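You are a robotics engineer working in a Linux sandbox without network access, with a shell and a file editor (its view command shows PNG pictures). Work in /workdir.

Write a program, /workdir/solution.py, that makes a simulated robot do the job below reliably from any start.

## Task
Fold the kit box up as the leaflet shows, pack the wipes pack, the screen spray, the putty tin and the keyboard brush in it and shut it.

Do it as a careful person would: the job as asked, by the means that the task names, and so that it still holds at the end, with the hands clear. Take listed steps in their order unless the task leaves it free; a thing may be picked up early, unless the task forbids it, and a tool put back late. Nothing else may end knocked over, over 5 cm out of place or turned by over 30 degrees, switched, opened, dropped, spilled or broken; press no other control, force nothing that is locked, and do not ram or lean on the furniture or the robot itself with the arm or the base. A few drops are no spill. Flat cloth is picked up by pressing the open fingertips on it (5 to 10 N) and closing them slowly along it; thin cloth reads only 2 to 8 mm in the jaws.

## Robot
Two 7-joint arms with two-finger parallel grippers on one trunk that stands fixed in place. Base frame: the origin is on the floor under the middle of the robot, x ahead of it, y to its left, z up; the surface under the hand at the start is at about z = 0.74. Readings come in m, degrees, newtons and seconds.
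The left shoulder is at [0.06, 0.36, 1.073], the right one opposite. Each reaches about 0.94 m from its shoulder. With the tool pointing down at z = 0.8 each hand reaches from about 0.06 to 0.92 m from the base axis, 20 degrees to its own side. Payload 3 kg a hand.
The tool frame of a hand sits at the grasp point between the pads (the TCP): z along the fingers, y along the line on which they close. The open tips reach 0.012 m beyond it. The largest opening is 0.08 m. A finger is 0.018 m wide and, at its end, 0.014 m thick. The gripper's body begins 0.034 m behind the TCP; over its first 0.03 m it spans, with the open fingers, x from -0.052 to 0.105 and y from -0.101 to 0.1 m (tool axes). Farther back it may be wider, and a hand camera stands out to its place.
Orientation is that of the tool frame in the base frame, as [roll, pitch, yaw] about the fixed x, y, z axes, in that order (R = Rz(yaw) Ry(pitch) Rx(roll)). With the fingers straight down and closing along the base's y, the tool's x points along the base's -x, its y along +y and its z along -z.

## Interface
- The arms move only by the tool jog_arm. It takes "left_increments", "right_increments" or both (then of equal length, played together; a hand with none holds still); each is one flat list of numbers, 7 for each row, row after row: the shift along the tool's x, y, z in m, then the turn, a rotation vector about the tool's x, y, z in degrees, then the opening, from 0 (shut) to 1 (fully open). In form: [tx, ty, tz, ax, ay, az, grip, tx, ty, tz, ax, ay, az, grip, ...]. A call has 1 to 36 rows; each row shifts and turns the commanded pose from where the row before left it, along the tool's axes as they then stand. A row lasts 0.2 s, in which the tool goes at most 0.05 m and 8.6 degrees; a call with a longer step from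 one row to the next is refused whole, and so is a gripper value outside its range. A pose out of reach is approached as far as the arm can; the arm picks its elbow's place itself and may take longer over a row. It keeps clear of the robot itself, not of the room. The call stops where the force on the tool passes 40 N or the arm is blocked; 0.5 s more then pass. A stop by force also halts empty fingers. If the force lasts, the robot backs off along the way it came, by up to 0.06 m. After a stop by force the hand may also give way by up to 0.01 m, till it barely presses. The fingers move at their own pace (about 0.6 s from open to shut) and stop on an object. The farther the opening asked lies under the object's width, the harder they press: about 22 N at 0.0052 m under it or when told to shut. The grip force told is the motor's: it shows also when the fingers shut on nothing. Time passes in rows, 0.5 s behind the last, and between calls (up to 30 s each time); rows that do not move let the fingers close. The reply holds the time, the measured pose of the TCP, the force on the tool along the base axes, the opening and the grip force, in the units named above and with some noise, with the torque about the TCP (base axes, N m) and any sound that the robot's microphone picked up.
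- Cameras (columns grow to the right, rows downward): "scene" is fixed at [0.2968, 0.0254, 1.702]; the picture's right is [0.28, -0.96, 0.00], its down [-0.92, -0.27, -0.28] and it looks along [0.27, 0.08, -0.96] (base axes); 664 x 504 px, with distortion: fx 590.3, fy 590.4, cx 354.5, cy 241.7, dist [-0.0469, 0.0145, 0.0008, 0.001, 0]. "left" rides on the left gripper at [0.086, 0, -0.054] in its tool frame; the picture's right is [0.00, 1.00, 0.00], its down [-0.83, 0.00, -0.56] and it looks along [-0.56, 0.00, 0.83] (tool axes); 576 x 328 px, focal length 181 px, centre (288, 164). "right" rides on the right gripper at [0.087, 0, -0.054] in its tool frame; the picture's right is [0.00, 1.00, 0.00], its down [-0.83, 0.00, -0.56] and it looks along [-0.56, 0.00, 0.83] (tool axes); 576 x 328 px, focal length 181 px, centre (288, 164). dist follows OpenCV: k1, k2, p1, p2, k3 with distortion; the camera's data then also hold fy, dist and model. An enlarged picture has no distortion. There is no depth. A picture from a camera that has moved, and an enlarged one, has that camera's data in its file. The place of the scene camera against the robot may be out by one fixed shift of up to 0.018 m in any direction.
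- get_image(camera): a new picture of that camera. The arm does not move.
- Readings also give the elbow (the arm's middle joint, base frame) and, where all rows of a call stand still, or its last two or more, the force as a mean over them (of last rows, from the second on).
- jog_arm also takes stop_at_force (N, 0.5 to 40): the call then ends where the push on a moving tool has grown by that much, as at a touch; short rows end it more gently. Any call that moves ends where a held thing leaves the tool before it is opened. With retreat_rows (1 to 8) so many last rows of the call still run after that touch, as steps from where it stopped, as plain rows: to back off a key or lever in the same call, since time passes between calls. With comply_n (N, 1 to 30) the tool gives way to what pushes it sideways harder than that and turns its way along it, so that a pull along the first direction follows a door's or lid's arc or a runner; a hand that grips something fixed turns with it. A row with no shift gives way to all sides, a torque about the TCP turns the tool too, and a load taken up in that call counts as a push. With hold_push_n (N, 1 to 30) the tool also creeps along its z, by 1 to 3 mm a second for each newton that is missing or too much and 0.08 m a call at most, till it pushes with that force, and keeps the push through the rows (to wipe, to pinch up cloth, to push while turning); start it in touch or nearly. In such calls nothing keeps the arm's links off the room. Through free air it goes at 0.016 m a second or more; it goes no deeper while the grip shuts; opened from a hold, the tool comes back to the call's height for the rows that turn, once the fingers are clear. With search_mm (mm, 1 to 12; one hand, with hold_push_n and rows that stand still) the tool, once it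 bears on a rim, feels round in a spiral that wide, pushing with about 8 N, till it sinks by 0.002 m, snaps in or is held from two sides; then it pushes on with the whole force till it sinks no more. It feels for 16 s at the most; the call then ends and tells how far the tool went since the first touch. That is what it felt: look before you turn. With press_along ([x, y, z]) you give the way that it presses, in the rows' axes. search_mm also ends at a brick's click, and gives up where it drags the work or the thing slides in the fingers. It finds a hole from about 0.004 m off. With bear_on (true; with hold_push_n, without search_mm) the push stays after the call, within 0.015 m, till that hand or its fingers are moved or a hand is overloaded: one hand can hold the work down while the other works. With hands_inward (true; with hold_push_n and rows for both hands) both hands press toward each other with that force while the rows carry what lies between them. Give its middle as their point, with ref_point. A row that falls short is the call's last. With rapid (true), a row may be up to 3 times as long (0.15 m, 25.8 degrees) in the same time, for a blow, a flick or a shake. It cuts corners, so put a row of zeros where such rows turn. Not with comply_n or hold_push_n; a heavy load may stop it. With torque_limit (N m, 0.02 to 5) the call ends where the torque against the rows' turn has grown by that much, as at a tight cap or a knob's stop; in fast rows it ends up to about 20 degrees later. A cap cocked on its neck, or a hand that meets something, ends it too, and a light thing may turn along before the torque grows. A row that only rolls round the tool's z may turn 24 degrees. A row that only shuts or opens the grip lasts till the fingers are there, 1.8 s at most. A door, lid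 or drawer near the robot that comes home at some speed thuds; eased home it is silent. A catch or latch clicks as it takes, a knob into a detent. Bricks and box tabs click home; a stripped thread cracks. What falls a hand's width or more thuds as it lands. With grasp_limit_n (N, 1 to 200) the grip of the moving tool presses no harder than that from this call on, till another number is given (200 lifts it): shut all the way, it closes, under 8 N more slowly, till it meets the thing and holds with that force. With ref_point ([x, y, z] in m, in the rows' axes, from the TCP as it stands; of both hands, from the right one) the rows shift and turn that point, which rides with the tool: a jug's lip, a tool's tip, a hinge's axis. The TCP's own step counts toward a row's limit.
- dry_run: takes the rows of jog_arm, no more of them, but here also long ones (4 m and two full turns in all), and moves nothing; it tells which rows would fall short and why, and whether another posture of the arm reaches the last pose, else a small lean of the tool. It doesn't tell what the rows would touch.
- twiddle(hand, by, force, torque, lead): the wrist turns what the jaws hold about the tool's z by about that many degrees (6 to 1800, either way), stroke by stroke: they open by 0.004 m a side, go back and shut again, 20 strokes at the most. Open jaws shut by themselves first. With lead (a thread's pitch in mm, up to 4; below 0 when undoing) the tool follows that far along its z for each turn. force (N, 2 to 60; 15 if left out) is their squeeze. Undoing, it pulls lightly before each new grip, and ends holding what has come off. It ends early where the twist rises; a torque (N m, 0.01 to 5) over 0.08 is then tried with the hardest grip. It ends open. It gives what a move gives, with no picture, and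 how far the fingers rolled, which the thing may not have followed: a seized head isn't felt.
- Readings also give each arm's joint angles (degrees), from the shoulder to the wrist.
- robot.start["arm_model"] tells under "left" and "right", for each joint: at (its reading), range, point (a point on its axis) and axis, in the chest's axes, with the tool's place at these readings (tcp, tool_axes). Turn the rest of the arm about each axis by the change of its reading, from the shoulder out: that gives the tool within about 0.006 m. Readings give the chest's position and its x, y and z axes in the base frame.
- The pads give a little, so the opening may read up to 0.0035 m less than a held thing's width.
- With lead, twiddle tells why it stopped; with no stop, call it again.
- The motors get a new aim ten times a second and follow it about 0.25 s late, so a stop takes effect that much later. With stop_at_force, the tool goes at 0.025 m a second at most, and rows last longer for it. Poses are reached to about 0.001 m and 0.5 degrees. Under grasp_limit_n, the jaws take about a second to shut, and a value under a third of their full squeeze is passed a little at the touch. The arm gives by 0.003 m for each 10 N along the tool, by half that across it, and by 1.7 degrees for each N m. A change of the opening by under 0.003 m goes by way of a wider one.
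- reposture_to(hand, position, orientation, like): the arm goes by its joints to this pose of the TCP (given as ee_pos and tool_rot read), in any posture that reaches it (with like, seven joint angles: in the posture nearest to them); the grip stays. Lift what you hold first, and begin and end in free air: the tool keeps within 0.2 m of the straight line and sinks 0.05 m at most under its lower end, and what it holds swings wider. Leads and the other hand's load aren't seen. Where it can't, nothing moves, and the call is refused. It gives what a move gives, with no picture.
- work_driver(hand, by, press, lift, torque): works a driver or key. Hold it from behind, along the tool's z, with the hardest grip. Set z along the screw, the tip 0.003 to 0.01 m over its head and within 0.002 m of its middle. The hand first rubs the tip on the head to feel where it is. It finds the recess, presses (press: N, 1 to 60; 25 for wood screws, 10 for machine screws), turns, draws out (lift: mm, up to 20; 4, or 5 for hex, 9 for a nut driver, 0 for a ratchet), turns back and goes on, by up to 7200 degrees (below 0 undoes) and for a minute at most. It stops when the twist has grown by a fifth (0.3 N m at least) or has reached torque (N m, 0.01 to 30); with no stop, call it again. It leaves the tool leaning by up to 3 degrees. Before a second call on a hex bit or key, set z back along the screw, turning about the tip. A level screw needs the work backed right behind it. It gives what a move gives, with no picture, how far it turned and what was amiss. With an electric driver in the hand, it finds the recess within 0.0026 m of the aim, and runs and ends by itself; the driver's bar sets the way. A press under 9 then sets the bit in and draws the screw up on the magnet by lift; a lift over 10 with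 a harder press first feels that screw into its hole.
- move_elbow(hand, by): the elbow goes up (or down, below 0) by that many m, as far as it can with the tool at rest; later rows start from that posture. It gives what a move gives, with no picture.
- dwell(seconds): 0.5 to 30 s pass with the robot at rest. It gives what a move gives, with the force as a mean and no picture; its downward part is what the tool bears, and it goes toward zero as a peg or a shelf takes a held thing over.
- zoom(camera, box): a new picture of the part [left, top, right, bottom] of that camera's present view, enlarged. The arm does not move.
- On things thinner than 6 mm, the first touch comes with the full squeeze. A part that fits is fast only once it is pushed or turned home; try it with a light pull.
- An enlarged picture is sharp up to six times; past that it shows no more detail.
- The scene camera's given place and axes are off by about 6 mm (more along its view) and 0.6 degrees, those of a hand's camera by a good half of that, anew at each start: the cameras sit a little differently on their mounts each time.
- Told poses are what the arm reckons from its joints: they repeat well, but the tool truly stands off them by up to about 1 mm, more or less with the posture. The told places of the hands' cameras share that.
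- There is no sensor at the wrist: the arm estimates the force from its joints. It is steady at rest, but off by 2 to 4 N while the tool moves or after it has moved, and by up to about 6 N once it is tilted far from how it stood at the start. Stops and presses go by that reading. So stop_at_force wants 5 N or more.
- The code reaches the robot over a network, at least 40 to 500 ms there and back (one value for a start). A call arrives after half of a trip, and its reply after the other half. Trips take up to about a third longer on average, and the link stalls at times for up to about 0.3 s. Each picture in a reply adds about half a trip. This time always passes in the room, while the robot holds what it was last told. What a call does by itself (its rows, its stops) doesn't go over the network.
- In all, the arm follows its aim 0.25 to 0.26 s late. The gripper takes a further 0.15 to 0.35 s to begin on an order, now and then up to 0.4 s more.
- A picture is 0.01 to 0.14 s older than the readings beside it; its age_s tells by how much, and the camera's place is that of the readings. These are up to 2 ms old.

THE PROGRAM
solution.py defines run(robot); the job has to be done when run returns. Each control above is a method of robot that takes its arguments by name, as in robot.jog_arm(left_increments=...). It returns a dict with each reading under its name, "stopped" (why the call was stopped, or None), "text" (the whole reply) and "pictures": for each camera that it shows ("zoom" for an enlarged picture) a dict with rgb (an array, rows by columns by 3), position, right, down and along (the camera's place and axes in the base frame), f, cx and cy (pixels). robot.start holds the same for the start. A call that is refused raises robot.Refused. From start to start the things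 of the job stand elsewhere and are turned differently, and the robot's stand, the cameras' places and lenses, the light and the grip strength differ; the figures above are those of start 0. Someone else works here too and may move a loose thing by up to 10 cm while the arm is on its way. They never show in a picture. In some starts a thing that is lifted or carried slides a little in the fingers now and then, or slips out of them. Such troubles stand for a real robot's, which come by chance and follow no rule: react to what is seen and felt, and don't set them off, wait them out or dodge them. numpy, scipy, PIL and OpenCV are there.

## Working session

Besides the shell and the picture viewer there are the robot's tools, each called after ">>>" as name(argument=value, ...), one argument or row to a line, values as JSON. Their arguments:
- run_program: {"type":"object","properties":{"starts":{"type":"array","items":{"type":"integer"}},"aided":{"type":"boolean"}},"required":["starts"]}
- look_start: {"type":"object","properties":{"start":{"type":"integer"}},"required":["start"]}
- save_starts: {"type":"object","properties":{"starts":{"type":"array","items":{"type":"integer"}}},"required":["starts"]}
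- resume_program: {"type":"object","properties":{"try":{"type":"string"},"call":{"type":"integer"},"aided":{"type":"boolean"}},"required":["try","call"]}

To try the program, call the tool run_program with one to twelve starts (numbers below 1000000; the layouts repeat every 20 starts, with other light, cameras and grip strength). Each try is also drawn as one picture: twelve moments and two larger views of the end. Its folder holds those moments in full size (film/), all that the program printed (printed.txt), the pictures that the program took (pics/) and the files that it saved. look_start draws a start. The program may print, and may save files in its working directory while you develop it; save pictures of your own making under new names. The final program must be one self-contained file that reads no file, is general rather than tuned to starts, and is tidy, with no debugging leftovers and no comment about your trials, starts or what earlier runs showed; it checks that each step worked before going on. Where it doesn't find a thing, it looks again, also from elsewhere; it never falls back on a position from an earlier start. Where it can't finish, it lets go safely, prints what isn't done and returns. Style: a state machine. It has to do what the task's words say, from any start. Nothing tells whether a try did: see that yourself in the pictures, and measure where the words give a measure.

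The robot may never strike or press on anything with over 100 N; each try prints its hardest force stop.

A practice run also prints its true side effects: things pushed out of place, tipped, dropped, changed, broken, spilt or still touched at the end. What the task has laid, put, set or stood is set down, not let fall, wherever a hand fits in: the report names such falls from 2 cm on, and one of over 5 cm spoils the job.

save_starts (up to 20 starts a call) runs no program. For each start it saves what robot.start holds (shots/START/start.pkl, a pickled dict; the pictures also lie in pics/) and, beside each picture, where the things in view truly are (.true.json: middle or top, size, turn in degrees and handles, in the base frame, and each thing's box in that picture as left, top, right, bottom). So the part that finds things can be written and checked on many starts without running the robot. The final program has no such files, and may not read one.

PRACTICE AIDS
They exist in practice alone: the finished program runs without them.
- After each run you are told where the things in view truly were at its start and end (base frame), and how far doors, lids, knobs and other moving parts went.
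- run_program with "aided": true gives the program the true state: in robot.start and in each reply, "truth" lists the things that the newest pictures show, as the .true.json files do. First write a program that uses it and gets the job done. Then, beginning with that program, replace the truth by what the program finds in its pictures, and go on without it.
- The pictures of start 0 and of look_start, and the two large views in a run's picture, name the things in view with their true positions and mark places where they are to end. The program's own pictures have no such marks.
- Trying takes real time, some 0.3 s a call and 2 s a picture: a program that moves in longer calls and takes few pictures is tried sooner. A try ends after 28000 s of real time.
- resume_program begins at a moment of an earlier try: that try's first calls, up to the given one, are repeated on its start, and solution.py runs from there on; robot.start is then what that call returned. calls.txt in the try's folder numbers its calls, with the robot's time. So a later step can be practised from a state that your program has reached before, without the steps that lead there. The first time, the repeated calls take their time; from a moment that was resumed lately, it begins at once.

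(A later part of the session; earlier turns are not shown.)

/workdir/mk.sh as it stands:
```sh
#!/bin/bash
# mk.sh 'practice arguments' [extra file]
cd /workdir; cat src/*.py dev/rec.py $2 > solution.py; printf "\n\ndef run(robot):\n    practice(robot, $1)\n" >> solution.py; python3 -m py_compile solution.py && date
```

>>> resume_program(
  try="089_start18",
  call=286,
  aided=true,
)

```text
start 18: the program ran to its end; ended at 603 s after 84 calls; force stops 0; side effects: none; picture: runs/090_start18/film.png
truly, at the start (base frame, m): kit box middle [0.449, -0.073, 0.741], turned 22.0 degrees; wipes pack middle [0.732, -0.048, 0.75], turned -117.0 degrees; kit box inside top [0.448, -0.072, 0.743], turned 22.0 degrees; screen spray middle [0.716, 0.177, 0.75], turned 2.0 degrees; putty tin middle [0.653, -0.125, 0.75], turned 5.0 degrees; keyboard brush middle [0.658, 0.069, 0.749], turned -92.0 degrees; kit box right lid wing middle [0.454, 0.161, 0.741], turned to 0.0 degrees (shut 90.0, open 0.0); kit box inner wall middle [0.511, -0.225, 0.741], turned to 0.0 degrees (shut 90.0, open 0.0); kit box wall top middle [0.501, -0.2, 0.741], turned to -0.0 degrees (shut 90.0, open 0.0); kit box right back ear middle [0.504, 0.066, 0.741], turned to 0.0 degrees (shut 90.0, open 0.0); kit box front wall middle [0.49, -0.174, 0.741], turned to -0.0 degrees (shut 90.0, open 0.0); kit box right front ear middle [0.586, -0.136, 0.741], turned to -0.0 degrees (shut 90.0, open 0.0); kit box left front ear middle [0.395, -0.214, 0.741], turned to -0.0 degrees (shut 90.0, open 0.0); kit box lid middle [0.369, 0.123, 0.741], turned to -0.0 degrees (shut 90.0, open 0.0); kit box lid flap middle [0.331, 0.214, 0.741], turned to 0.0 degrees (shut 90.0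, open 0.0); folded teal t-shirt middle [0.514, -0.479, 0.769], turned -89.0 degrees
truly, at the end (base frame, m): kit box middle [0.452, -0.066, 0.741], turned 1.0 degrees; wipes pack middle [0.42, -0.087, 0.753], turned -179.0 degrees; kit box inside top [0.452, -0.064, 0.743], turned 1.0 degrees; screen spray middle [0.426, -0.027, 0.753], turned 91.0 degrees; putty tin middle [0.499, -0.034, 0.753], turned -159.0 degrees; keyboard brush middle [0.49, -0.095, 0.752], turned 0.0 degrees; kit box lid flap middle [0.448, 0.19, 0.854], turned to 97.7 degrees (shut 90.0, open 0.0); kit box lid middle [0.449, 0.132, 0.802], turned to -1.1 degrees (shut 90.0, open 0.0); kit box right lid wing middle [0.523, 0.127, 0.82], turned to 92.1 degrees (shut 90.0, open 0.0); kit box wall top middle [0.454, -0.147, 0.791], turned to 88.9 degrees (shut 90.0, open 0.0); kit box left lid wing middle [0.361, 0.126, 0.815], turned to 46.3 degrees (shut 90.0, open 0.0); kit box inner wall middle [0.454, -0.143, 0.766], turned to 90.3 degrees (shut 90.0, open 0.0); kit box front wall middle [0.454, -0.15, 0.766], turned to 89.4 degrees (shut 90.0, open 0.0); kit box left side middle [0.373, -0.067, 0.766], turned to 89.2 degrees (shut 90.0, open 0.0); kit box right side middle [0.531, -0.064, 0.766], turned to 89.9 degrees (shut 90.0, open 0.0); kit box back wall middle [0.45, 0.04, 0.753], turned to 28.6 degrees (shut 90.0, open 0.0)
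truly, parts that move: kit box right lid wing turns from 90 (shut) to 0 (open) degrees: 0 at the start, -0.1 to 172 on the way, 92.1 at the end; kit box inner wall turns from 90 (shut) to 0 (open) degrees: 0 at the start, 0 to 108.8 on the way, 90.3 at the end; kit box wall top turns from 90 (shut) to 0 (open) degrees: -0 at the start, -0 to 97.2 on the way, 88.9 at the end; kit box right back ear turns from 90 (shut) to 0 (open) degrees: 0 at the start, -51.5 to 169.9 on the way, 84.4 at the end; kit box front wall turns from 90 (shut) to 0 (open) degrees: -0 at the start, -0.1 to 90.5 on the way, 89.4 at the end; kit box right front ear turns from 90 (shut) to 0 (open) degrees: -0 at the start, -51.1 to 141.6 on the way, 89.6 at the end; kit box left front ear turns from 90 (shut) to 0 (open) degrees: -0 at the start, -27.8 to 140.5 on the way, 89.6 at the end; kit box lid turns from 90 (shut) to 0 (open) degrees: -0 at the start, -3.3 to 9.3 on the way, -1.1 at the end
pick thing: the putty tin stood on edge
TROUBLE pick_thing the putty tin stood on edge
pt286! ts301 cp304 pt307 pt319 cp325 pt328 pt340 cp346 pt349 pt361 cp367
```

```bash
cd /workdir && ./mk.sh "tries=3"
```

```text
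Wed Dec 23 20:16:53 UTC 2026
```

>>> run_program(
  starts=[34,38,20,21,25],
  aided=true,
)

```text
start 34: the program ran to its end; ended at 655 s after 404 calls; force stops 1, the hardest at 40 N; side effects: kit box flap is still touched; picture: runs/091_start34/film.png
truly, at the start (base frame, m): kit box middle [0.475, 0.051, 0.741], turned 24.0 degrees; wipes pack middle [0.723, 0.116, 0.75], turned -92.0 degrees; kit box inside top [0.474, 0.052, 0.743], turned 24.0 degrees; screen spray middle [0.613, 0.313, 0.75], turned -12.0 degrees; putty tin middle [0.714, -0.045, 0.75], turned 1.0 degrees; keyboard brush middle [0.724, 0.031, 0.749], turned -1.0 degrees; kit box inner wall middle [0.542, -0.099, 0.741], turned to -0.0 degrees (shut 90.0, open 0.0); kit box wall top middle [0.531, -0.074, 0.741], turned to -0.0 degrees (shut 90.0, open 0.0); kit box front wall middle [0.519, -0.049, 0.741], turned to -0.0 degrees (shut 90.0, open 0.0); kit box right lid wing middle [0.473, 0.286, 0.741], turned to 0.0 degrees (shut 90.0, open 0.0); kit box left front ear middle [0.425, -0.092, 0.741], turned to -0.0 degrees (shut 90.0, open 0.0); kit box right front ear middle [0.614, -0.008, 0.741], turned to -0.0 degrees (shut 90.0, open 0.0); kit box right back ear middle [0.526, 0.192, 0.741], turned to 0.0 degrees (shut 90.0, open 0.0); folded teal t-shirt middle [0.564, -0.429, 0.769], turned -89.0 degrees; kit box lid flap middle [0.349, 0.335, 0.741], turned to 0.0 degrees (shut 90.0, open 0.0); kit box lid middle [0.389, 0.245, 0.741], turned to -0.0 degrees (shut 90.0, open 0.0)
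truly, at the end (base frame, m): kit box middle [0.532, -0.159, 0.741], turned -24.0 degrees; wipes pack middle [0.491, -0.164, 0.753], turned -24.0 degrees; kit box inside top [0.533, -0.158, 0.743], turned -24.0 degrees; screen spray middle [0.52, -0.111, 0.753], turned 64.0 degrees; putty tin middle [0.583, -0.148, 0.753], turned -36.0 degrees; keyboard brush middle [0.553, -0.201, 0.752], turned -24.0 degrees; kit box lid flap middle [0.601, -0.007, 0.918], turned to 114.8 degrees (shut 90.0, open 0.0); kit box lid middle [0.595, -0.019, 0.847], turned to 21.3 degrees (shut 90.0, open 0.0); kit box left lid wing middle [0.51, 0.009, 0.855], turned to 38.2 degrees (shut 90.0, open 0.0); kit box right lid wing middle [0.656, -0.064, 0.858], turned to 92.3 degrees (shut 90.0, open 0.0); kit box wall top middle [0.499, -0.233, 0.791], turned to 86.8 degrees (shut 90.0, open 0.0); kit box front wall middle [0.497, -0.236, 0.766], turned to 89.4 degrees (shut 90.0, open 0.0); kit box inner wall middle [0.5, -0.23, 0.767], turned to 92.3 degrees (shut 90.0, open 0.0); kit box back wall middle [0.574, -0.066, 0.758], turned to 43.5 degrees (shut 90.0, open 0.0); kit box left back ear middle [0.518, -0.065, 0.766], turned to 90.6 degrees (shut 90.0, open 0.0); kit box right back ear middle [0.613, -0.107, 0.766], turned to 90.2 degrees (shut 90.0, open 0.0)
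truly, parts that move: kit box inner wall turns from 90 (shut) to 0 (open) degrees: -0 at the start, -0 to 111.1 on the way, 92.3 at the end; kit box wall top turns from 90 (shut) to 0 (open) degrees: -0 at the start, -0 to 97.1 on the way, 86.8 at the end; kit box front wall turns from 90 (shut) to 0 (open) degrees: -0 at the start, -0 to 90.5 on the way, 89.4 at the end; kit box right lid wing turns from 90 (shut) to 0 (open) degrees: 0 at the start, -0.1 to 172 on the way, 92.3 at the end; kit box left front ear turns from 90 (shut) to 0 (open) degrees: -0 at the start, -37.4 to 138.4 on the way, 89.6 at the end; kit box right front ear turns from 90 (shut) to 0 (open) degrees: -0 at the start, -47.2 to 138.8 on the way, 89.6 at the end; kit box right back ear turns from 90 (shut) to 0 (open) degrees: 0 at the start, -47.6 to 171.9 on the way, 90.2 at the end; kit box lid flap turns from 90 (shut) to 0 (open) degrees: 0 at the start, 0 to 172 on the way, 114.8 at the end
start lid flaps: a move ended early: stopped in row 2 (right hand): the force on the tool passed its limit at 40 N (the readings are from after the stop); the commanded pose is now the measured one
shut lid: a move ended early: stopped in row 2 (left hand): the force on the tool changed by as much as was asked; the commanded pose now lies on the row's line, as far along as the tool got
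TROUBLE start_lid_flaps a move ended early: stopped in row 2 (right hand): the force on the tool passed its limit at 40 N (the readings are from after the stop); the commanded pose is now the measured one
TROUBLE shut_lid a move ended early: stopped in row 2 (left hand): the force on the tool changed by as much as was asked; the commanded pose now lies on the row's line, as far along as the tool got
TROUBLE take_stock the box is not where it was
su0 pb15 ssw15 fsw52 ffe66 sfw85 rfw102 lfw107 mr127 fbe143 slf163! ts180 mr183 fbe199 slf209 clf239(gap17) rbw262 pt281 pt293 cp299 pt302 pt314 cp320 pt323 pt339 cp345 pt348 pt360 cp366 tts369 sl382! ts396!

start 38: the program ran to its end; ended at 678 s after 370 calls; force stops 0; side effects: none; picture: runs/091_start38/film.png
truly, at the start (base frame, m): kit box middle [0.449, -0.073, 0.741], turned 22.0 degrees; wipes pack middle [0.732, -0.048, 0.75], turned -117.0 degrees; kit box inside top [0.448, -0.072, 0.743], turned 22.0 degrees; screen spray middle [0.716, 0.177, 0.75], turned 2.0 degrees; putty tin middle [0.653, -0.125, 0.75], turned 5.0 degrees; keyboard brush middle [0.658, 0.069, 0.749], turned -92.0 degrees; kit box right lid wing middle [0.454, 0.161, 0.741], turned to 0.0 degrees (shut 90.0, open 0.0); kit box right back ear middle [0.504, 0.066, 0.741], turned to 0.0 degrees (shut 90.0, open 0.0); kit box lid flap middle [0.331, 0.214, 0.741], turned to 0.0 degrees (shut 90.0, open 0.0); kit box lid middle [0.369, 0.123, 0.741], turned to -0.0 degrees (shut 90.0, open 0.0); kit box back wall middle [0.408, 0.027, 0.741], turned to -0.0 degrees (shut 90.0, open 0.0); folded teal t-shirt middle [0.514, -0.479, 0.769], turned -89.0 degrees; kit box inner wall middle [0.511, -0.225, 0.741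], turned to 0.0 degrees (shut 90.0, open 0.0); folded teal t-shirt middle [0.519, -0.472, 0.75], turned -91.0 degrees; kit box wall top middle [0.501, -0.2, 0.741], turned to -0.0 degrees (shut 90.0, open 0.0); kit box right side middle [0.545, -0.034, 0.741], turned to -0.0 degrees (shut 90.0, open 0.0)
truly, at the end (base frame, m): kit box inside top [0.523, -0.107, 0.743], turned -8.0 degrees; kit box wall top middle [0.512, -0.189, 0.791], turned to 88.4 degrees (shut 90.0, open 0.0); kit box lid middle [0.524, -0.104, 0.787], turned to 92.1 degrees (shut 90.0, open 0.0); kit box inner wall middle [0.512, -0.185, 0.767], turned to 90.7 degrees (shut 90.0, open 0.0); kit box front wall middle [0.511, -0.192, 0.766], turned to 89.4 degrees (shut 90.0, open 0.0); kit box left lid wing middle [0.449, -0.096, 0.768], turned to 87.8 degrees (shut 90.0, open 0.0); kit box left side middle [0.445, -0.098, 0.766], turned to 89.5 degrees (shut 90.0, open 0.0); kit box right side middle [0.601, -0.12, 0.766], turned to 89.5 degrees (shut 90.0, open 0.0); kit box back wall middle [0.535, -0.025, 0.766], turned to 90.4 degrees (shut 90.0, open 0.0); folded teal t-shirt middle [0.514, -0.479, 0.769], turned -89.0 degrees; folded teal t-shirt middle [0.519, -0.472, 0.75], turned -91.0 degrees; box leaflet middle [0.894, -0.01, 0.873], turned -92.0 degrees
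truly, parts that move: kit box right lid wing turns from 90 (shut) to 0 (open) degrees: 0 at the start, 0 to 172 on the way, 92.5 at the end; kit box right back ear turns from 90 (shut) to 0 (open) degrees: 0 at the start, -33.1 to 169.7 on the way, 89.9 at the end; kit box lid flap turns from 90 (shut) to 0 (open) degrees: 0 at the start, 0 to 172 on the way, 98 at the end; kit box lid turns from 90 (shut) to 0 (open) degrees: -0 at the start, -3.4 to 92.1 on the way, 92.1 at the end; kit box back wall turns from 90 (shut) to 0 (open) degrees: -0 at the start, -6.5 to 90.5 on the way, 90.4 at the end; kit box inner wall turns from 90 (shut) to 0 (open) degrees: 0 at the start, 0 to 109.8 on the way, 90.7 at the end; kit box wall top turns from 90 (shut) to 0 (open) degrees: -0 at the start, -0 to 97.2 on the way, 88.4 at the end; kit box right side turns from 90 (shut) to 0 (open) degrees: -0 at the start, -0 to 149.4 on the way, 89.5 at the end

su0 pb15 ssw15 fsw53 ffe67 sfw85 rfw102 lfw107 mr122 fbe138 slf156 clf204(gap16) rbw228 pt247 pt259 cp265 pt268 pt280 cp286 pt289 pt301 cp307 pt310 pt322 cp328 tts331 sl343 cl367

start 20: the program ran to its end; ended at 753 s after 389 calls; force stops 0; side effects: none; picture: runs/091_start20/film.png
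truly, at the start (base frame, m): kit box middle [0.513, 0.023, 0.741], turned 28.0 degrees; wipes pack middle [0.713, 0.143, 0.75], turned -73.0 degrees; kit box inside top [0.512, 0.024, 0.743], turned 28.0 degrees; screen spray middle [0.709, 0.276, 0.75], turned -50.0 degrees; putty tin middle [0.733, -0.043, 0.75], turned 69.0 degrees; keyboard brush middle [0.739, 0.05, 0.749], turned -169.0 degrees; kit box inner wall middle [0.591, -0.122, 0.741], turned to 0.0 degrees (shut 90.0, open 0.0); kit box wall top middle [0.578, -0.098, 0.741], turned to -0.0 degrees (shut 90.0, open 0.0); kit box front wall middle [0.564, -0.073, 0.741], turned to -0.0 degrees (shut 90.0, open 0.0); kit box right lid wing middle [0.493, 0.257, 0.741], turned to 0.0 degrees (shut 90.0, open 0.0); kit box left front ear middle [0.474, -0.123, 0.741], turned to -0.0 degrees (shut 90.0, open 0.0); kit box right back ear middle [0.552, 0.167, 0.741], turned to 0.0 degrees (shut 90.0, open 0.0); kit box lid middle [0.412, 0.21, 0.741], turned to -0.0 degrees (shut 90.0, open 0.0); kit box right front ear middle [0.656, -0.025, 0.741], turned to -0.0 degrees (shut 90.0, open 0.0); kit box back wall middle [0.461, 0.118, 0.741], turned to -0.0 degrees (shut 90.0, open 0.0); kit box lid flap middle [0.365, 0.297, 0.741], turned to 0.0 degrees (shut 90.0, open 0.0)
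truly, at the end (base frame, m): kit box inside top [0.539, -0.039, 0.743], turned -8.0 degrees; kit box wall top middle [0.527, -0.12, 0.791], turned to 89.0 degrees (shut 90.0, open 0.0); kit box lid middle [0.539, -0.036, 0.787], turned to 92.1 degrees (shut 90.0, open 0.0); kit box inner wall middle [0.528, -0.117, 0.766], turned to 90.1 degrees (shut 90.0, open 0.0); kit box front wall middle [0.527, -0.124, 0.766], turned to 89.4 degrees (shut 90.0, open 0.0); kit box left lid wing middle [0.464, -0.028, 0.768], turned to 87.8 degrees (shut 90.0, open 0.0); kit box left side middle [0.46, -0.029, 0.766], turned to 89.5 degrees (shut 90.0, open 0.0); kit box right side middle [0.617, -0.051, 0.766], turned to 89.5 degrees (shut 90.0, open 0.0); kit box back wall middle [0.55, 0.043, 0.766], turned to 90.4 degrees (shut 90.0, open 0.0); folded teal t-shirt middle [0.564, -0.429, 0.769], turned -89.0 degrees; folded teal t-shirt middle [0.569, -0.422, 0.75], turned -91.0 degrees; box leaflet middle [0.899, 0.03, 0.873], turned -91.0 degrees
truly, parts that move: kit box inner wall turns from 90 (shut) to 0 (open) degrees: 0 at the start, 0 to 108 on the way, 90.1 at the end; kit box wall top turns from 90 (shut) to 0 (open) degrees: -0 at the start, -0 to 97.5 on the way, 89 at the end; kit box front wall turns from 90 (shut) to 0 (open) degrees: -0 at the start, -0 to 90.5 on the way, 89.4 at the end; kit box right lid wing turns from 90 (shut) to 0 (open) degrees: 0 at the start, 0 to 172 on the way, 93 at the end; kit box left front ear turns from 90 (shut) to 0 (open) degrees: -0 at the start, -27.4 to 140.7 on the way, 89.6 at the end; kit box right back ear turns from 90 (shut) to 0 (open) degrees: 0 at the start, -46 to 172 on the way, 89.5 at the end; kit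 box lid turns from 90 (shut) to 0 (open) degrees: -0 at the start, -3.2 to 92.1 on the way, 92.1 at the end; kit box right front ear turns from 90 (shut) to 0 (open) degrees: -0 at the start, -45.6 to 139.4 on the way, 89.6 at the end

su0 pb15 ssw15 fsw72 ffe86 sfw104 rfw120 lfw125 mr140 fbe156 slf175 clf222(gap16) rbw246 pt266 pt278 cp284 pt287 pt299 cp305 pt308 pt320 cp326 pt329 pt341 cp347 tts350 sl362 cl386

start 21: the program ran to its end; ended at 747 s after 452 calls; force stops 0; side effects: kit box front is still touched; kit box roll is still touched; kit box lid is still touched; kit box left dust is still touched; picture: runs/091_start21/film.png
truly, at the start (base frame, m): kit box middle [0.563, 0.041, 0.741], turned -6.0 degrees; wipes pack middle [0.794, 0.116, 0.75], turned 81.0 degrees; kit box inside top [0.563, 0.043, 0.743], turned -6.0 degrees; screen spray middle [0.781, 0.29, 0.75], turned 24.0 degrees; putty tin middle [0.743, -0.104, 0.75], turned -140.0 degrees; keyboard brush middle [0.803, -0.007, 0.749], turned -148.0 degrees; kit box inner wall middle [0.546, -0.122, 0.741], turned to 0.0 degrees (shut 90.0, open 0.0); kit box wall top middle [0.549, -0.095, 0.741], turned to -0.0 degrees (shut 90.0, open 0.0); kit box front wall middle [0.552, -0.067, 0.741], turned to -0.0 degrees (shut 90.0, open 0.0); kit box right front ear middle [0.655, -0.079, 0.741], turned to -0.0 degrees (shut 90.0, open 0.0); kit box left front ear middle [0.449, -0.057, 0.741], turned to -0.0 degrees (shut 90.0, open 0.0); kit box lid middle [0.586, 0.252, 0.741], turned to 0.0 degrees (shut 90.0, open 0.0); kit box lid flap middle [0.596, 0.35, 0.741], turned to 0.0 degrees (shut 90.0, open 0.0); kit box left lid wing middle [0.493, 0.265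, 0.741], turned to 0.0 degrees (shut 90.0, open 0.0); folded teal t-shirt middle [0.614, -0.379, 0.769], turned -89.0 degrees; kit box right side middle [0.666, 0.03, 0.741], turned to -0.0 degrees (shut 90.0, open 0.0)
truly, at the end (base frame, m): kit box middle [0.627, -0.096, 0.743], turned -50.0 degrees; wipes pack middle [0.567, -0.105, 0.754], turned 130.0 degrees; screen spray middle [0.601, -0.085, 0.754], turned 40.0 degrees; putty tin middle [0.644, -0.148, 0.754], turned 160.0 degrees; keyboard brush middle [0.604, -0.16, 0.752], turned 130.0 degrees; kit box wall top middle [0.566, -0.148, 0.791], turned to 86.6 degrees (shut 90.0, open 0.0); kit box left lid wing middle [0.585, -0.02, 0.844], turned to 53.1 degrees (shut 90.0, open 0.0); kit box front wall middle [0.563, -0.15, 0.767], turned to 90.3 degrees (shut 90.0, open 0.0); kit box inner wall middle [0.569, -0.146, 0.767], turned to 92.5 degrees (shut 90.0, open 0.0); kit box lid middle [0.651, -0.076, 0.851], turned to 40.7 degrees (shut 90.0, open 0.0); kit box lid flap middle [0.601, -0.12, 0.895], turned to 95.3 degrees (shut 90.0, open 0.0); kit box left side middle [0.576, -0.036, 0.768], turned to 89.9 degrees (shut 90.0, open 0.0); kit box right side middle [0.679, -0.156, 0.767], turned to 89.1 degrees (shut 90.0, open 0.0); kit box back wall middle [0.691, -0.042, 0.768], turned to 90.6 degrees (shut 90.0, open 0.0); kit box right lid wing middle [0.687, -0.143, 0.841], turned to 90.9 degrees (shut 90.0, open 0.0); folded teal t-shirt middle [0.619, -0.373, 0.75], turned -91.0 degrees
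truly, parts that move: kit box inner wall turns from 90 (shut) to 0 (open) degrees: 0 at the start, 0 to 110.2 on the way, 92.5 at the end; kit box wall top turns from 90 (shut) to 0 (open) degrees: -0 at the start, -0 to 97.4 on the way, 86.6 at the end; kit box front wall turns from 90 (shut) to 0 (open) degrees: -0 at the start, -0 to 90.6 on the way, 90.3 at the end; kit box right front ear turns from 90 (shut) to 0 (open) degrees: -0 at the start, -28.1 to 136.6 on the way, 89.6 at the end; kit box left front ear turns from 90 (shut) to 0 (open) degrees: -0 at the start, -40.4 to 139.3 on the way, 89.6 at the end; kit box lid turns from 90 (shut) to 0 (open) degrees: 0 at the start, -3.2 to 41 on the way, 40.7 at the end; kit box lid flap turns from 90 (shut) to 0 (open) degrees: 0 at the start, 0 to 167.8 on the way, 95.3 at the end; kit box left lid wing turns from 90 (shut) to 0 (open) degrees: 0 at the start, 0 to 87 on the way, 53.1 at the end
shut lid: a move ended early: stopped in row 3 (left hand): the force on the tool changed by as much as was asked; the commanded pose now lies on the row's line, as far along as the tool got
shut lid: a move ended early: stopped in row 3 (left hand): the force on the tool changed by as much as was asked; the commanded pose now lies on the row's line, as far along as the tool got
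TROUBLE shut_lid a move ended early: stopped in row 3 (left hand): the force on the tool changed by as much as was asked; the commanded pose now lies on the row's line, as far along as the tool got
TROUBLE shut_lid a move ended early: stopped in row 3 (left hand): the force on the tool changed by as much as was asked; the commanded pose now lies on the row's line, as far along as the tool got
TROUBLE shut_lid a move ended early: stopped in row 4 (left hand): the force on the tool changed by as much as was asked; the commanded pose now lies on the row's line, as far along as the tool got
su0 pb15 ssw15 fsw74 ffe88 sfw108 rfw124 lfw129 mr145 fbe161 slf180 clf229(gap18) rbw253 pt273 pt297 cp303 pt306 pt318 cp324 pt327 pt343 cp349 pt352 pt377 cp383 tts386 sl398! ts412 sl420! ts437 sl440!

start 25: the program ran to its end; ended at 680 s after 405 calls; force stops 0; side effects: none; picture: runs/091_start25/film.png
truly, at the start (base frame, m): kit box middle [0.416, -0.025, 0.741], turned -18.0 degrees; wipes pack middle [0.655, 0.117, 0.75], turned 100.0 degrees; kit box inside top [0.417, -0.023, 0.743], turned -18.0 degrees; screen spray middle [0.666, 0.242, 0.75], turned -11.0 degrees; putty tin middle [0.603, -0.117, 0.75], turned -88.0 degrees; keyboard brush middle [0.681, -0.043, 0.749], turned 9.0 degrees; kit box lid flap middle [0.51, 0.272, 0.741], turned to 0.0 degrees (shut 90.0, open 0.0); kit box right lid wing middle [0.57, 0.152, 0.741], turned to 0.0 degrees (shut 90.0, open 0.0); kit box lid middle [0.48, 0.177, 0.741], turned to 0.0 degrees (shut 90.0, open 0.0); kit box right back ear middle [0.548, 0.047, 0.741], turned to 0.0 degrees (shut 90.0, open 0.0); kit box left lid wing middle [0.392, 0.209, 0.741], turned to 0.0 degrees (shut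 90.0, open 0.0); kit box back wall middle [0.449, 0.079, 0.741], turned to -0.0 degrees (shut 90.0, open 0.0); kit box right front ear middle [0.482, -0.161, 0.741], turned to -0.0 degrees (shut 90.0, open 0.0); box leaflet middle [0.87, -0.003, 0.873], turned -90.0 degrees; kit box right side middle [0.515, -0.056, 0.741], turned to -0.0 degrees (shut 90.0, open 0.0); kit box left back ear middle [0.35, 0.109, 0.741], turned to 0.0 degrees (shut 90.0, open 0.0)
truly, at the end (base frame, m): kit box inside top [0.505, -0.144, 0.743], turned -8.0 degrees; kit box wall top middle [0.494, -0.226, 0.791], turned to 87.7 degrees (shut 90.0, open 0.0); kit box lid middle [0.506, -0.142, 0.787], turned to 92.1 degrees (shut 90.0, open 0.0); kit box inner wall middle [0.494, -0.223, 0.767], turned to 91.5 degrees (shut 90.0, open 0.0); kit box front wall middle [0.493, -0.23, 0.766], turned to 89.4 degrees (shut 90.0, open 0.0); kit box left lid wing middle [0.431, -0.134, 0.768], turned to 87.8 degrees (shut 90.0, open 0.0); kit box left side middle [0.427, -0.135, 0.766], turned to 89.6 degrees (shut 90.0, open 0.0); kit box right side middle [0.583, -0.157, 0.766], turned to 89.5 degrees (shut 90.0, open 0.0); kit box back wall middle [0.517, -0.063, 0.766], turned to 90.4 degrees (shut 90.0, open 0.0); folded teal t-shirt middle [0.514, -0.479, 0.769], turned -89.0 degrees; folded teal t-shirt middle [0.519, -0.472, 0.75], turned -91.0 degrees; box leaflet middle [0.87, -0.003, 0.873], turned -90.0 degrees
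truly, parts that move: kit box lid flap turns from 90 (shut) to 0 (open) degrees: 0 at the start, 0 to 172 on the way, 97.9 at the end; kit box right lid wing turns from 90 (shut) to 0 (open) degrees: 0 at the start, -0.1 to 172 on the way, 92.3 at the end; kit box lid turns from 90 (shut) to 0 (open) degrees: 0 at the start, -2.9 to 92.1 on the way, 92.1 at the end; kit box right back ear turns from 90 (shut) to 0 (open) degrees: 0 at the start, -37.4 to 172 on the way, 84.4 at the end; kit box left lid wing turns from 90 (shut) to 0 (open) degrees: 0 at the start, 0 to 100.3 on the way, 87.8 at the end; kit box back wall turns from 90 (shut) to 0 (open) degrees: -0 at the start, -7.2 to 90.5 on the way, 90.4 at the end; kit box right front ear turns from 90 (shut) to 0 (open) degrees: -0 at the start, -36.9 to 142.1 on the way, 89.6 at the end; kit box right side turns from 90 (shut) to 0 (open) degrees: -0 at the start, -0 to 150.4 on the way, 89.5 at the end

su0 pb15 ssw27 fsw64 ffe78 sfw96 rfw116 lfw122 mr146 fbe162 slf180 clf231(gap18) rbw254 pt273 pt285 cp291 pt294 pt306 cp312 pt315 pt331 cp337 pt340 pt356 cp362 tts365 sl378 cl402
```

```bash
cd /workdir && python3 tmp/cl.py 091_start34 383 404 | cut -c1-210; tail -12 runs/091_start34/log.txt | cut -c1-250; echo; python3 tmp/cl.py 091_start21 399 421 | cut -c1-210
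```

```text
383 jog1 F[0.1 -79.4 111.9][-1 -0 1]w30 D[0.7 212.6 192 ][-1 -0 3]w80 box=[-1 2 1] fla=97 flw=92 fro=89 fs=89 inn=92 lid=-1 nfe=90 nlw=42 ns=89 rim=87 tilt=0
384 jog12 F[-0.4 -92.5 101.4][1 -1 -1]w80 D[-0.8 319.7 242.5][0 -2 -1]w80 box=[-1 2 1] fbe=86 fla=97 fro=89 fs=89 inn=92 lid=-1 nbe=85 nfe=90 ns=89 rim=87 tilt=0
387 jog4 F[0.1 -92.2 63.2][0 -1 -1]w80 D[-1.1 318.6 242.3][2 -0 0]w80 bac=34 box=[-1 1 1] fbe=86 fla=97 fro=89 fs=89 inn=92 nbe=85 ns=89 rim=87 tilt=0
388 jog4 F[-0 -92.1 60.6][-1 -2 9]w80 D[-1.2 318.6 242.4][1 -0 0]w80
389 jog4 F[0 -92 60.3][-3 -3 23]w80 D[-1.5 318.6 242.5][0 1 -1]w80
390 jog2 F[0 -92 60.3][-3 -3 25]w80 D[-1.5 318.6 242.6][0 1 0]w80 bac=34 box=[-1 1 1] fbe=86 fla=97 fro=90 fs=89 inn=92 nbe=85 ns=89 rim=87 tilt=0
391 jog8 F[0.2 -91.8 60.2][-3 -1 25]w80 D[-82.4 265.8 106.5][-1 2 2]w80 box=[-1 1 1] fbe=86 fla=97 flw=92 fro=90 fs=89 inn=92 lid=-1 nlw=42 ns=89 rim=87 tilt=0
392 jog16 F[0.4 -92.1 60.1][-2 -2 24]w80 D[-85.4 36.7 128.6][-1 5 1]w80 bac=90 box=[-1 1 2] fla=97 fro=90 fs=89 inn=92 lid=30 nbe=90 nlw=42 ns=89 rim=87 tilt=0
393 jog6 F[2.1 -92.3 56.9][2 -1 14]w80 D[-38.1 37.1 130 ][-5 5 1]w80 bac=90 box=[24 15 8] fla=97 fro=89 fs=89 inn=92 lid=40 nbe=90 nlw=66 ns=89 rim=87 tilt=4
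394 jog7 F[2.7 -93 59.1][2 -1 3]w80 D[-37.9 33 127 ][-5 5 3]w80 bac=90 box=[26 5 1] fla=97 fro=89 fs=89 inn=92 lid=37 nbe=91 nlw=57 ns=89 rim=87 tilt=0
395 jog5 F[3.1 -92.8 58.6][1 -2 3]w80 D[-37.3 32.7 200.7][-1 4 0]w80 box=[28 7 1] fla=97 flw=92 fro=89 fs=89 inn=92 lid=26 nbe=91 nlw=42 ns=89 rim=87 tilt=0
396 jog11 F[-1.8 -94.4 207.7][1 -1 -1]w80 D[-37.3 32.8 200.8][-1 2 1]w80 bac=86 box=[28 7 1] fla=97 flw=92 fro=89 inn=92 lid=27 nbe=91 nlw=42 ns=89 rim=87 tilt=0
397 jog9 F[-0.9 -71.8 198.6][-0 -2 -1]w80 D[0.6 209.7 190.5][-1 -1 1]w80 bac=44 box=[29 6 1] fla=97 flw=92 fro=89 inn=92 lid=16 nbe=91 nlw=38 ns=89 rim=87 tilt=0
400 jog13 F[-34.6 -331.6 236 ][1 -0 -1]w80 D[-149 601.5 239.7][0 -1 -0]w80 box=[29 6 1] fro=89 fs=89 inn=92 ns=89 rim=87 tilt=0
402 jog15 F[3 -116.5 191.7][0 -2 -1]w80 D[67.7 154.7 193.2][-2 0 2]w80 bac=43 box=[30 -10 1] fbe=90 fla=115 flw=92 fro=89 inn=92 lid=22 nbe=91 nlw=38 rim=87 tilt=0
  look #382 sh0.95/329 at 504,-146,-7 err[ 1.  -2.1] 0.1 ba=32 fl=74/97 fbe=91 fw=91/92 nbe=92 nw=42/42
== turn_to_shut #369-382 t=617 gap 69('bar', 'bar') fmax 3 sw[68, 47]
  look #386 sh0.89/360 at 503,-145,-7 err[ 0.6 -1.1] -0.1 ba=33 fl=96/97 fbe=92/86 fw=91 nbe=92/85 nw=43
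   ! 394 ["stopped in row 2 (left hand): the force on the tool changed by as much as was asked; the commanded pose now lies on the row's line, as far along as the tool got"]
TROUBLE shut_lid a move ended early: stopped in row 2 (left hand): the force on the tool changed by as much as was asked; the commanded pose now lies on the row's line, as far along as the tool got
 at #394 t=637 F[3 -93 59][2 -1 3]w80 D[-38 33 127][-5 5 3]w80 ba=90 fw=89 fl=97 fr=89 in=92 li=37 nbe=91 nw=89 nw=57 ri=87 box[26.1  5.5  1. ] tilt0
== shut_lid #382-394 t=637 gap 102('fB', 'bar') fmax 25 sw[76, 71]
  look #399 sh0.27/80 at 503,-145,-7 err[-29.1  -5.8] 10.9 ri=90/87 ba=33/44 li=0/16 fl=96/97 fbe=92 fw=91/92 nbe=92/91 nw=43/38
  look #404 sh0.26/64 at 516,-195,-20 err[ -1.9 -39.4] 3.5 ri=90/87 ba=33/44 li=0/21 fl=96/115 fbe=92/90 fw=91/92 nbe=92/91 nw=43/38
TROUBLE take_stock the box is not where it was
 at #404 t=654 F[0 -70 192][1 -1 -1]w80 D[0 209 193][-2 -0 2]w80 ba=44 fbe=90 fw=92 fl=115 fr=89 in=92 li=21 nbe=91 nw=38 ri=87 box[ 1.9 39.4  1. ] tilt0
== take_stock #396-404 t=654 gap 166('block', 'block') fmax 3 sw[51, 51]

399 jog1 F[-0.4 -79 110.6][-1 -1 -1]w30 D[2.9 212.2 192.2][-2 -0 -0]w80 box=[1 2 1] fla=95 flw=91 fro=89 fs=89 inn=92 lid=-1 nbe=88 nlw=44 ns=90 rim=88 tilt=0
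400 jog12 F[0.4 -92.3 101.6][-1 -1 -0]w80 D[-0.7 321.2 241.4][-1 0 -0]w80 bac=23 box=[1 2 1] fbe=82 fla=95 fro=89 fs=89 inn=92 lid=-1 nbe=88 ns=90 rim=88 tilt=0
403 jog4 F[-0.1 -93.4 63.1][-2 -2 0]w80 D[-1 320 241.4][-1 -0 -0]w80 bac=23 box=[0 1 1] fbe=82 fla=95 fro=89 fs=89 inn=92 lid=-1 nbe=88 ns=90 rim=88 tilt=0
404 jog4 F[-0.2 -93.3 59.6][-2 -3 5]w80 D[-1.1 320 241.5][-1 -0 -0]w80
405 jog4 F[-0.2 -92.8 59.3][-5 -4 21]w80 D[-1.3 320 241.6][-1 -0 -0]w80 bac=23 box=[0 1 1] fbe=82 fla=95 fro=90 fs=89 inn=92 lid=-1 nbe=88 ns=90 rim=88 tilt=0
406 jog3 F[-0.1 -92.3 58.9][-7 -3 28]w80 D[-1.6 320.1 241.7][-1 -0 -0]w80
407 jog8 F[0 -92.3 58.9][-7 -3 28]w80 D[-81.9 282 71.5][-1 1 -1]w80 box=[0 1 1] fla=95 flw=91 fro=90 fs=89 inn=92 lid=-1 nbe=88 nlw=44 ns=90 rim=88 tilt=0
408 jog17 F[0.3 -92.4 58.7][-7 -3 25]w80 D[-84 36 129.6][-1 2 1]w80 bac=90 box=[0 1 1] fla=95 fro=90 fs=89 inn=92 lid=28 nbe=90 nlw=44 ns=90 rim=88 tilt=0
409 jog6 F[2.1 -92.8 55.7][-1 -2 16]w80 D[-36 38.2 130.2][-5 6 1]w80 bac=90 box=[26 15 7] fla=95 fro=89 fs=89 inn=92 lid=36 nbe=90 nlw=68 ns=90 rim=88 tilt=4
410 jog7 F[4.4 -94.8 57.7][-0 -4 6]w80 D[-36 29.2 122.8][-6 4 2]w80 bac=91 box=[27 5 2] fla=95 fro=90 fs=89 inn=92 lid=38 nbe=91 nlw=59 ns=90 rim=87 tilt=0
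411 jog6 F[3.5 -94.8 55.2][-1 -4 1]w80 D[-34.8 27.5 201.3][-3 1 -0]w80 box=[29 18 35] fla=95 flw=91 fro=89 fs=89 inn=92 lid=22 nbe=89 nlw=53 ns=90 rim=88 tilt=22
412 jog11 F[-2.3 -95.5 208.2][-1 -3 -1]w80 D[-34.3 27.5 201.2][-1 1 -0]w80 bac=59 box=[33 -7 1] fla=95 flw=91 fro=89 inn=92 lid=20 nbe=89 nlw=43 ns=90 rim=87 tilt=0
413 jog8 F[-2.2 -72.8 199.5][-1 0 1]w80 D[1.8 209.4 193.1][-0 -1 0]w80 box=[33 -7 1] fla=95 flw=91 fro=89 fs=89 inn=92 lid=15 nbe=89 nlw=43 ns=90 rim=87 tilt=0
416 jog13 F[-56.2 -404.8 234.3][1 1 0]w80 D[-152.8 529.3 243.8][-1 -1 0]w80 box=[33 -7 1] fla=95 fro=89 inn=92 nlw=43 rim=87 tilt=0
418 jog15 F[8.2 -125.6 191.2][1 -1 -1]w80 D[69.7 145.1 191.8][-2 1 -1]w80 bac=44 box=[37 -15 1] fbe=90 fla=110 flw=91 fro=89 inn=92 lid=18 nbe=89 nlw=43 rim=87 tilt=0
421 jog1 F[2 -98.7 191.2][1 -1 -0]w80 D[-11.4 178.7 191.7][-1 0 -1]w80 bac=44 box=[0 16 1] fbe=90 fla=110 flw=91 fro=89 inn=92 lid=18 nbe=89 nlw=43 rim=87 tilt=0
```

```bash
cd /workdir && python3 tmp/cl.py 091_start38 350 364 | cut -c1-210;  python3 tmp/cl.py 091_start34 172 180 | cut -c1-210
```

```text
350 jog4 F[0.9 -92.6 59.5][2 -3 24]w80 D[1.4 318.9 242.4][-1 -1 1]w80 bac=28 box=[3 2 1] fbe=89 fla=98 fro=89 fs=89 inn=93 lid=-1 nbe=90 ns=89 rim=87 tilt=0
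351 jog2 F[0.9 -92.6 59.5][1 -3 28]w80 D[1.4 319 242.4][-0 -0 1]w80 bac=28 box=[4 2 1] fbe=89 fla=98 fro=89 fs=89 inn=93 lid=-1 nbe=90 ns=89 rim=87 tilt=0
352 jog8 F[0.9 -92.8 59.4][2 -2 26]w80 D[-83.2 278 87.5][-0 -1 2]w80 box=[4 2 1] fla=98 flw=92 fro=89 fs=89 inn=93 lid=-1 nbe=90 nlw=46 ns=89 rim=87 tilt=0
353 jog17 F[1 -92.5 58.9][2 -3 27]w80 D[-85.8 35.9 128.9][1 1 -1]w80 bac=90 box=[4 2 2] fla=98 fro=90 fs=89 inn=93 lid=30 nbe=90 nlw=46 ns=89 rim=87 tilt=0
354 jog6 F[1.5 -92.9 58.2][2 -4 25]w80 D[-39.6 35.7 129.6][-4 1 -0]w80 bac=90 box=[6 3 1] fla=98 flw=92 fro=90 inn=93 lid=31 nbe=90 nlw=85 ns=89 rim=87 tilt=0
355 jog7 F[1.5 -92.9 58.2][4 -5 25]w80 D[-38.7 -0.2 88.3][-1 -1 2]w80 bac=90 box=[6 3 1] fla=98 flw=92 fro=90 inn=93 lid=65 nbe=90 nlw=87 ns=89 rim=87 tilt=0
356 jog6 F[1.4 -93 58.1][4 -4 24]w80 D[-46.1 1.3 96.2][-1 0 2]w80 bac=90 box=[6 3 1] fla=98 flw=92 fro=89 inn=93 lid=70 nbe=90 nlw=87 ns=89 rim=87 tilt=0
357 jog9 F[0.8 -81.6 68.3][3 -3 1]w80 D[-45.7 1.4 96.3][-1 -0 1]w80 bac=90 box=[6 3 1] fla=104 flw=92 fro=89 inn=93 lid=70 nbe=90 nlw=87 ns=89 rim=87 tilt=0
358 jog4 F[0.6 -82 68 ][4 -5 1]w80 D[-45.5 -3.5 79.6][0 2 5]w80 bac=90 box=[6 2 1] fla=114 flw=92 fro=89 inn=93 lid=80 nbe=90 nlw=87 ns=89 rim=87 tilt=0
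359 jog7 F[-0.4 -144.1 124.7][2 -3 1]w80 D[-45.6 -3.5 78.9][1 -0 3]w80 bac=90 box=[6 2 1] fla=98 flw=92 fro=89 inn=93 lid=81 nbe=90 nlw=87 ns=89 rim=87 tilt=0
360 jog4 F[-0.4 -143.8 124.5][2 -3 1]w80 D[-45.8 -5.9 62.8][-1 -1 5]w80 bac=90 box=[6 1 1] fla=98 flw=92 fro=89 inn=93 lid=91 nbe=90 nlw=88 ns=89 rim=87 tilt=0
361 jog21 F[-0.5 -143.8 124.5][3 -2 1]w80 D[-45.6 -5.8 61.5][-0 0 6]w80 bac=90 box=[6 1 1] fla=98 flw=92 fro=89 inn=93 lid=92 nbe=90 nlw=88 ns=90 rim=87 tilt=0
362 jog3 F[-0.4 -144 124.4][2 -3 2]w80 D[-46.5 -5.4 71.7][0 -1 -0]w80
363 jog8 F[-0.4 -143.9 124.5][2 -3 2]w80 D[0.3 208.7 193.1][0 -0 0]w80 bac=90 box=[6 1 1] fla=98 flw=92 fro=89 fs=90 inn=93 lid=92 nlw=88 ns=90 rim=87 tilt=0
364 jog7 F[0.3 -81.4 65 ][2 -3 -0]w80 D[0.7 208.5 192.1][-1 0 -0]w80 bac=90 box=[6 1 1] fla=98 flw=92 fro=89 fs=90 inn=92 lid=92 nlw=88 ns=90 rim=87 tilt=0
172 jog4 F[45.7 -81.6 43.3][-0 -1 -2]w9 D[-86.2 219.7 16.4][-3 3 16]w60 box=[-2 -1 2] ffe=90 fro=90 fs=89 inn=92 nbe=91 rim=88 tilt=0
173 jog3 F[45.7 -81.6 43.4][0 -1 -1]w9 D[-86.2 219.7 16.3][-4 5 25]w60
174 jog7 F[-28.7 -81.1 120.3][-2 -1 -1]w0 D[-87.2 218.2 16.1][-6 0 24]w60 box=[-17 -8 4] ffe=90 fro=89 inn=94 nbe=91 nlw=2 ns=89 rim=85 tilt=2
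175 jog4 F[-27.6 -81.3 120.2][-1 0 -2]w0 D[-87 218.1 17.4][3 0 2]w60 box=[-15 -8 3] ffe=90 fro=89 inn=94 nbe=91 nlw=3 ns=89 rim=85 tilt=1
176 jog4 F[21.9 -80.7 83.2][-1 -1 -0]w0 D[-87.3 218.3 17.1][-2 -0 3]w60 box=[-15 -8 5] ffe=90 fro=89 fs=89 inn=94 nbe=91 nlw=3 rim=85 tilt=2
177 jog8 F[22.1 -80.5 83.2][-0 -1 -2]w0 D[-94.7 218.5 75.8][-0 0 1]w60 box=[-15 -8 1] ffe=90 fro=89 fs=89 inn=94 nbe=91 nlw=6 ns=89 rim=85 tilt=0
178 jog2 F[40.5 -79.4 64.8][0 -1 6]w4 D[-95.2 218.8 76 ][-1 1 0]w60 box=[-11 -11 1] fbe=90 ffe=90 fro=90 fs=89 inn=90 nlw=6 ns=89 rim=89 tilt=0
179 jog9 F[40.5 -79.4 64.7][0 0 4]w0 D[-94.5 219 210 ][-1 0 -0]w60 box=[-11 -9 1] fbe=90 ffe=90 fro=90 fs=89 inn=90 nbe=90 nlw=6 ns=89 rim=89 tilt=0
180 jog10 F[39.7 -80.3 201.1][-0 -0 -1]w0 D[-94.7 219.2 209.7][-1 1 0]w60 box=[-11 -9 1] fbe=90 ffe=90 fro=89 fs=89 inn=90 nbe=90 nlw=6 ns=89 rim=89 tilt=0
```

```bash
cd /workdir && sed -n 110,240p src/b_vision.py; python3 tmp/lk.py 091_start34 399 1.5
```

```text
    def edge_matches(self, box, reach):
        """Pairs points on the box's outline with the card's edge, within reach mm of them."""
        place, placed, outline = self.place(), box.placements(), self.silhouette(box.solids())
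        steps, matches = np.linspace(-1, 1, 25), {}
        for name, (points, directions) in RIMS.items():
            R, p = placed[name]
            room = points @ R.T + p
            bottom, top = self.project(room, place), self.project(room + CARD * R[:, 2], place)
            normal = (self.project(room + directions @ R.T, place) - bottom)[:, ::-1] * (1, -1)
            normal /= np.linalg.norm(normal, axis=1, keepdims=True) + 1e-9
            middle = self.project(SLABS[name].mean(0) @ R.T + p, place)
            normal *= np.sign((((bottom + top) / 2 - middle) * normal).sum(1))[:, None]
            upper = ((top - bottom) * normal).sum(1) > 0
            uv = np.where(upper[:, None], top, bottom)
            depth = (room - place[0]) @ place[1][:, 2]
            scale = self.focal[0] / np.maximum(depth, 30)
            span = np.maximum(reach * scale, 3.0)
            line = uv[:, None] + normal[:, None] * (span[:, None] * steps)[..., None]
            covered = sample(outline, line)
            usable = ((depth > 30) & (covered[:, -4:].max(1) == 0) & (covered[:, :4].min(1) == 1)
                      & (sample(self.free, line).min(1) > 0.99))
            brown, card, green = (sample(image, line) for image in (self.brown, self.card, self.green))
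            lit = green[:, :3].mean(1, keepdims=True)
            dark = green[:, -3:].max(1) < 0.55 * lit[:, 0]
            brown = np.where(dark[:, None], np.minimum(green, lit), brown)
            drop = brown[:, :-4] - brown[:, 4:]
            peak = drop.argmax(1)
            weight = np.maximum(drop - 0.5 * drop.max(1, keepdims=True), 0)
            weight *= abs(np.arange(drop.shape[1]) - peak[:, None]) <= 6
            offset = (weight * steps[2:-2]).sum(1) / (weight.sum(1) + 1e-9) * span
            found = usable & (card[:, :3].mean(1) > 0.3) & (dark | (card[:, -3:].mean(1) < 0.1))
            if usable.any():
                matches[name] = Match((points + np.outer(upper, CARD * Z))[found], normal[found],
                                      ((uv * normal).sum(1) + offset)[found], scale[found], usable.sum())
        return matches

    def from_above(self, image, xs, ys, height=0.0):
        """An image of this view laid flat on a level plane; rows run along x, columns along y."""
        grid = np.stack([*np.meshgrid(xs, ys, indexing='ij'), np.full((len(xs), len(ys)), TABLE + height)], -1)
        p, R = self.place()
        ahead = (grid - p) @ R[:, 2] > 20
        return sample(image, np.where(ahead[..., None], self.project(grid), -10))


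Match = namedtuple('Match', 'points normals targets scales sought')
Fit = namedtuple('Fit', 'box share count')


def fit_box(views, box, spreads, reaches=(8, 4, 2.5), cameras=()):
    """Fits the values named in spreads (each with its prior spread), and these cameras' mounts."""
    names = list(spreads)
    prior = vec(*[box.value(n) for n in names], *[0] * (6 * len(cameras)))
    sigma = np.concatenate([list(spreads.values())] + [camera.sigma for camera in cameras])
    state = np.concatenate([prior[:len(names)]] + [camera.mount for camera in cameras])

    def misses(values):
        placed = box.changed(dict(zip(names, values))).placements()
        mounts = dict(zip(cameras, values[len(names):].reshape(-1, 6)))
        result = []
        for view, matches in zip(views, found):
            room = np.concatenate([m.points @ placed[n][0].T + placed[n][1] for n, m in matches.items()])
            normals, targets, scales = (np.concatenate([m[i] for m in matches.values()]) for i in (1, 2, 3))
            uv = view.project(room, view.place(mounts.get(view.camera)))
            result.append(((uv * normals).sum(1) - targets) / np.minimum(scales, 1.5))
        return np.concatenate(result)

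    for reach in reaches:
        found = [view.edge_matches(box, reach) for view in views]
        views, found = [v for v, m in zip(views, found) if m], [m for m in found if m]
        if not views or len(misses(state)) < 20:
            return Fit(box, 0.0, 0)

        def residuals(values):
            miss = misses(values)
            return np.r_[miss / (1 + (miss / (reach / 4)) ** 2) ** 0.35, (values - prior) / sigma]

        state = least_squares(residuals, state, x_scale=sigma, max_nfev=12).x
        box = box.changed(dict(zip(names, state)))
        for camera, mount in zip(cameras, state[len(names):].reshape(-1, 6)):
            camera.mount = mount
    count = int((abs(misses(state)) < 1.5).sum())
    return Fit(box, count / sum(m.sought for matches in found for m in matches.values()), count)


def scan_fold(views, box, name, angles):
    """The angle of one crease that best explains the views; among equals, the expected one."""
    angles = np.array(angles, float)
    scores = np.array([sum(view.overlap(box.changed({name: a})) for view in views) for a in angles])
    return float(angles[np.argmax(scores - 0.5 * abs(angles - box.folds[name]))])


def search_box(view, folds, hand=None, cell=4.0):
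    """Finds the box anywhere on the table by matching its footprint with the card in view."""
    xs, ys = np.arange(50, 1150, cell), np.arange(-700, 700, cell)
    card = view.from_above(view.card, xs, ys)
    size, best = int(380 / cell), (-np.inf,)
    for yaw in range(-90, 90, 4):
        for sign in (hand,) if hand else (1, -1):
            inside = np.zeros((2 * size + 1,) * 2, np.uint8)
            for corners in Box(0, 0, yaw, sign, folds).solids():
                cv2.fillConvexPoly(inside, cv2.convexHull(np.int32(np.round(corners[:, 1::-1] / cell) + size)), 1)
            border = cv2.dilate(inside, np.ones((11, 11), np.uint8)) - inside
            score = cv2.filter2D(card, -1, inside - np.float32(2.5) * border, borderType=cv2.BORDER_CONSTANT)
            i, j = np.unravel_index(score.argmax(), score.shape)
            best = max(best, (score[i, j], xs[i], ys[j], yaw, sign))
    return Box(*best[1:], folds)


def climb(views, box):
    """Shifts and turns the box step by step to where its outline covers the most card."""
    def score(candidate):
        return sum(view.overlap(candidate) for view in views)

    best = score(box)
    for size in (24, 12, 6, 3):
        for _ in range(8):
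            c, s = cs(box.yaw)
            swing = math.radians(size / 4) * 80 * box.hand
            steps = [(size * c, size * s, 0), (-size * s, size * c, 0), (swing * c, swing * s, size / 4)]
            trials = [box.changed({'x': box.x + k * x, 'y': box.y + k * y, 'yaw': box.yaw + k * yaw})
                      for x, y, yaw in steps for k in (1, -1)]
            scores = [score(trial) for trial in trials]
            if max(scores) <= best:
                break
            best, box = max(scores), trials[int(np.argmax(scores))]
    return box
```

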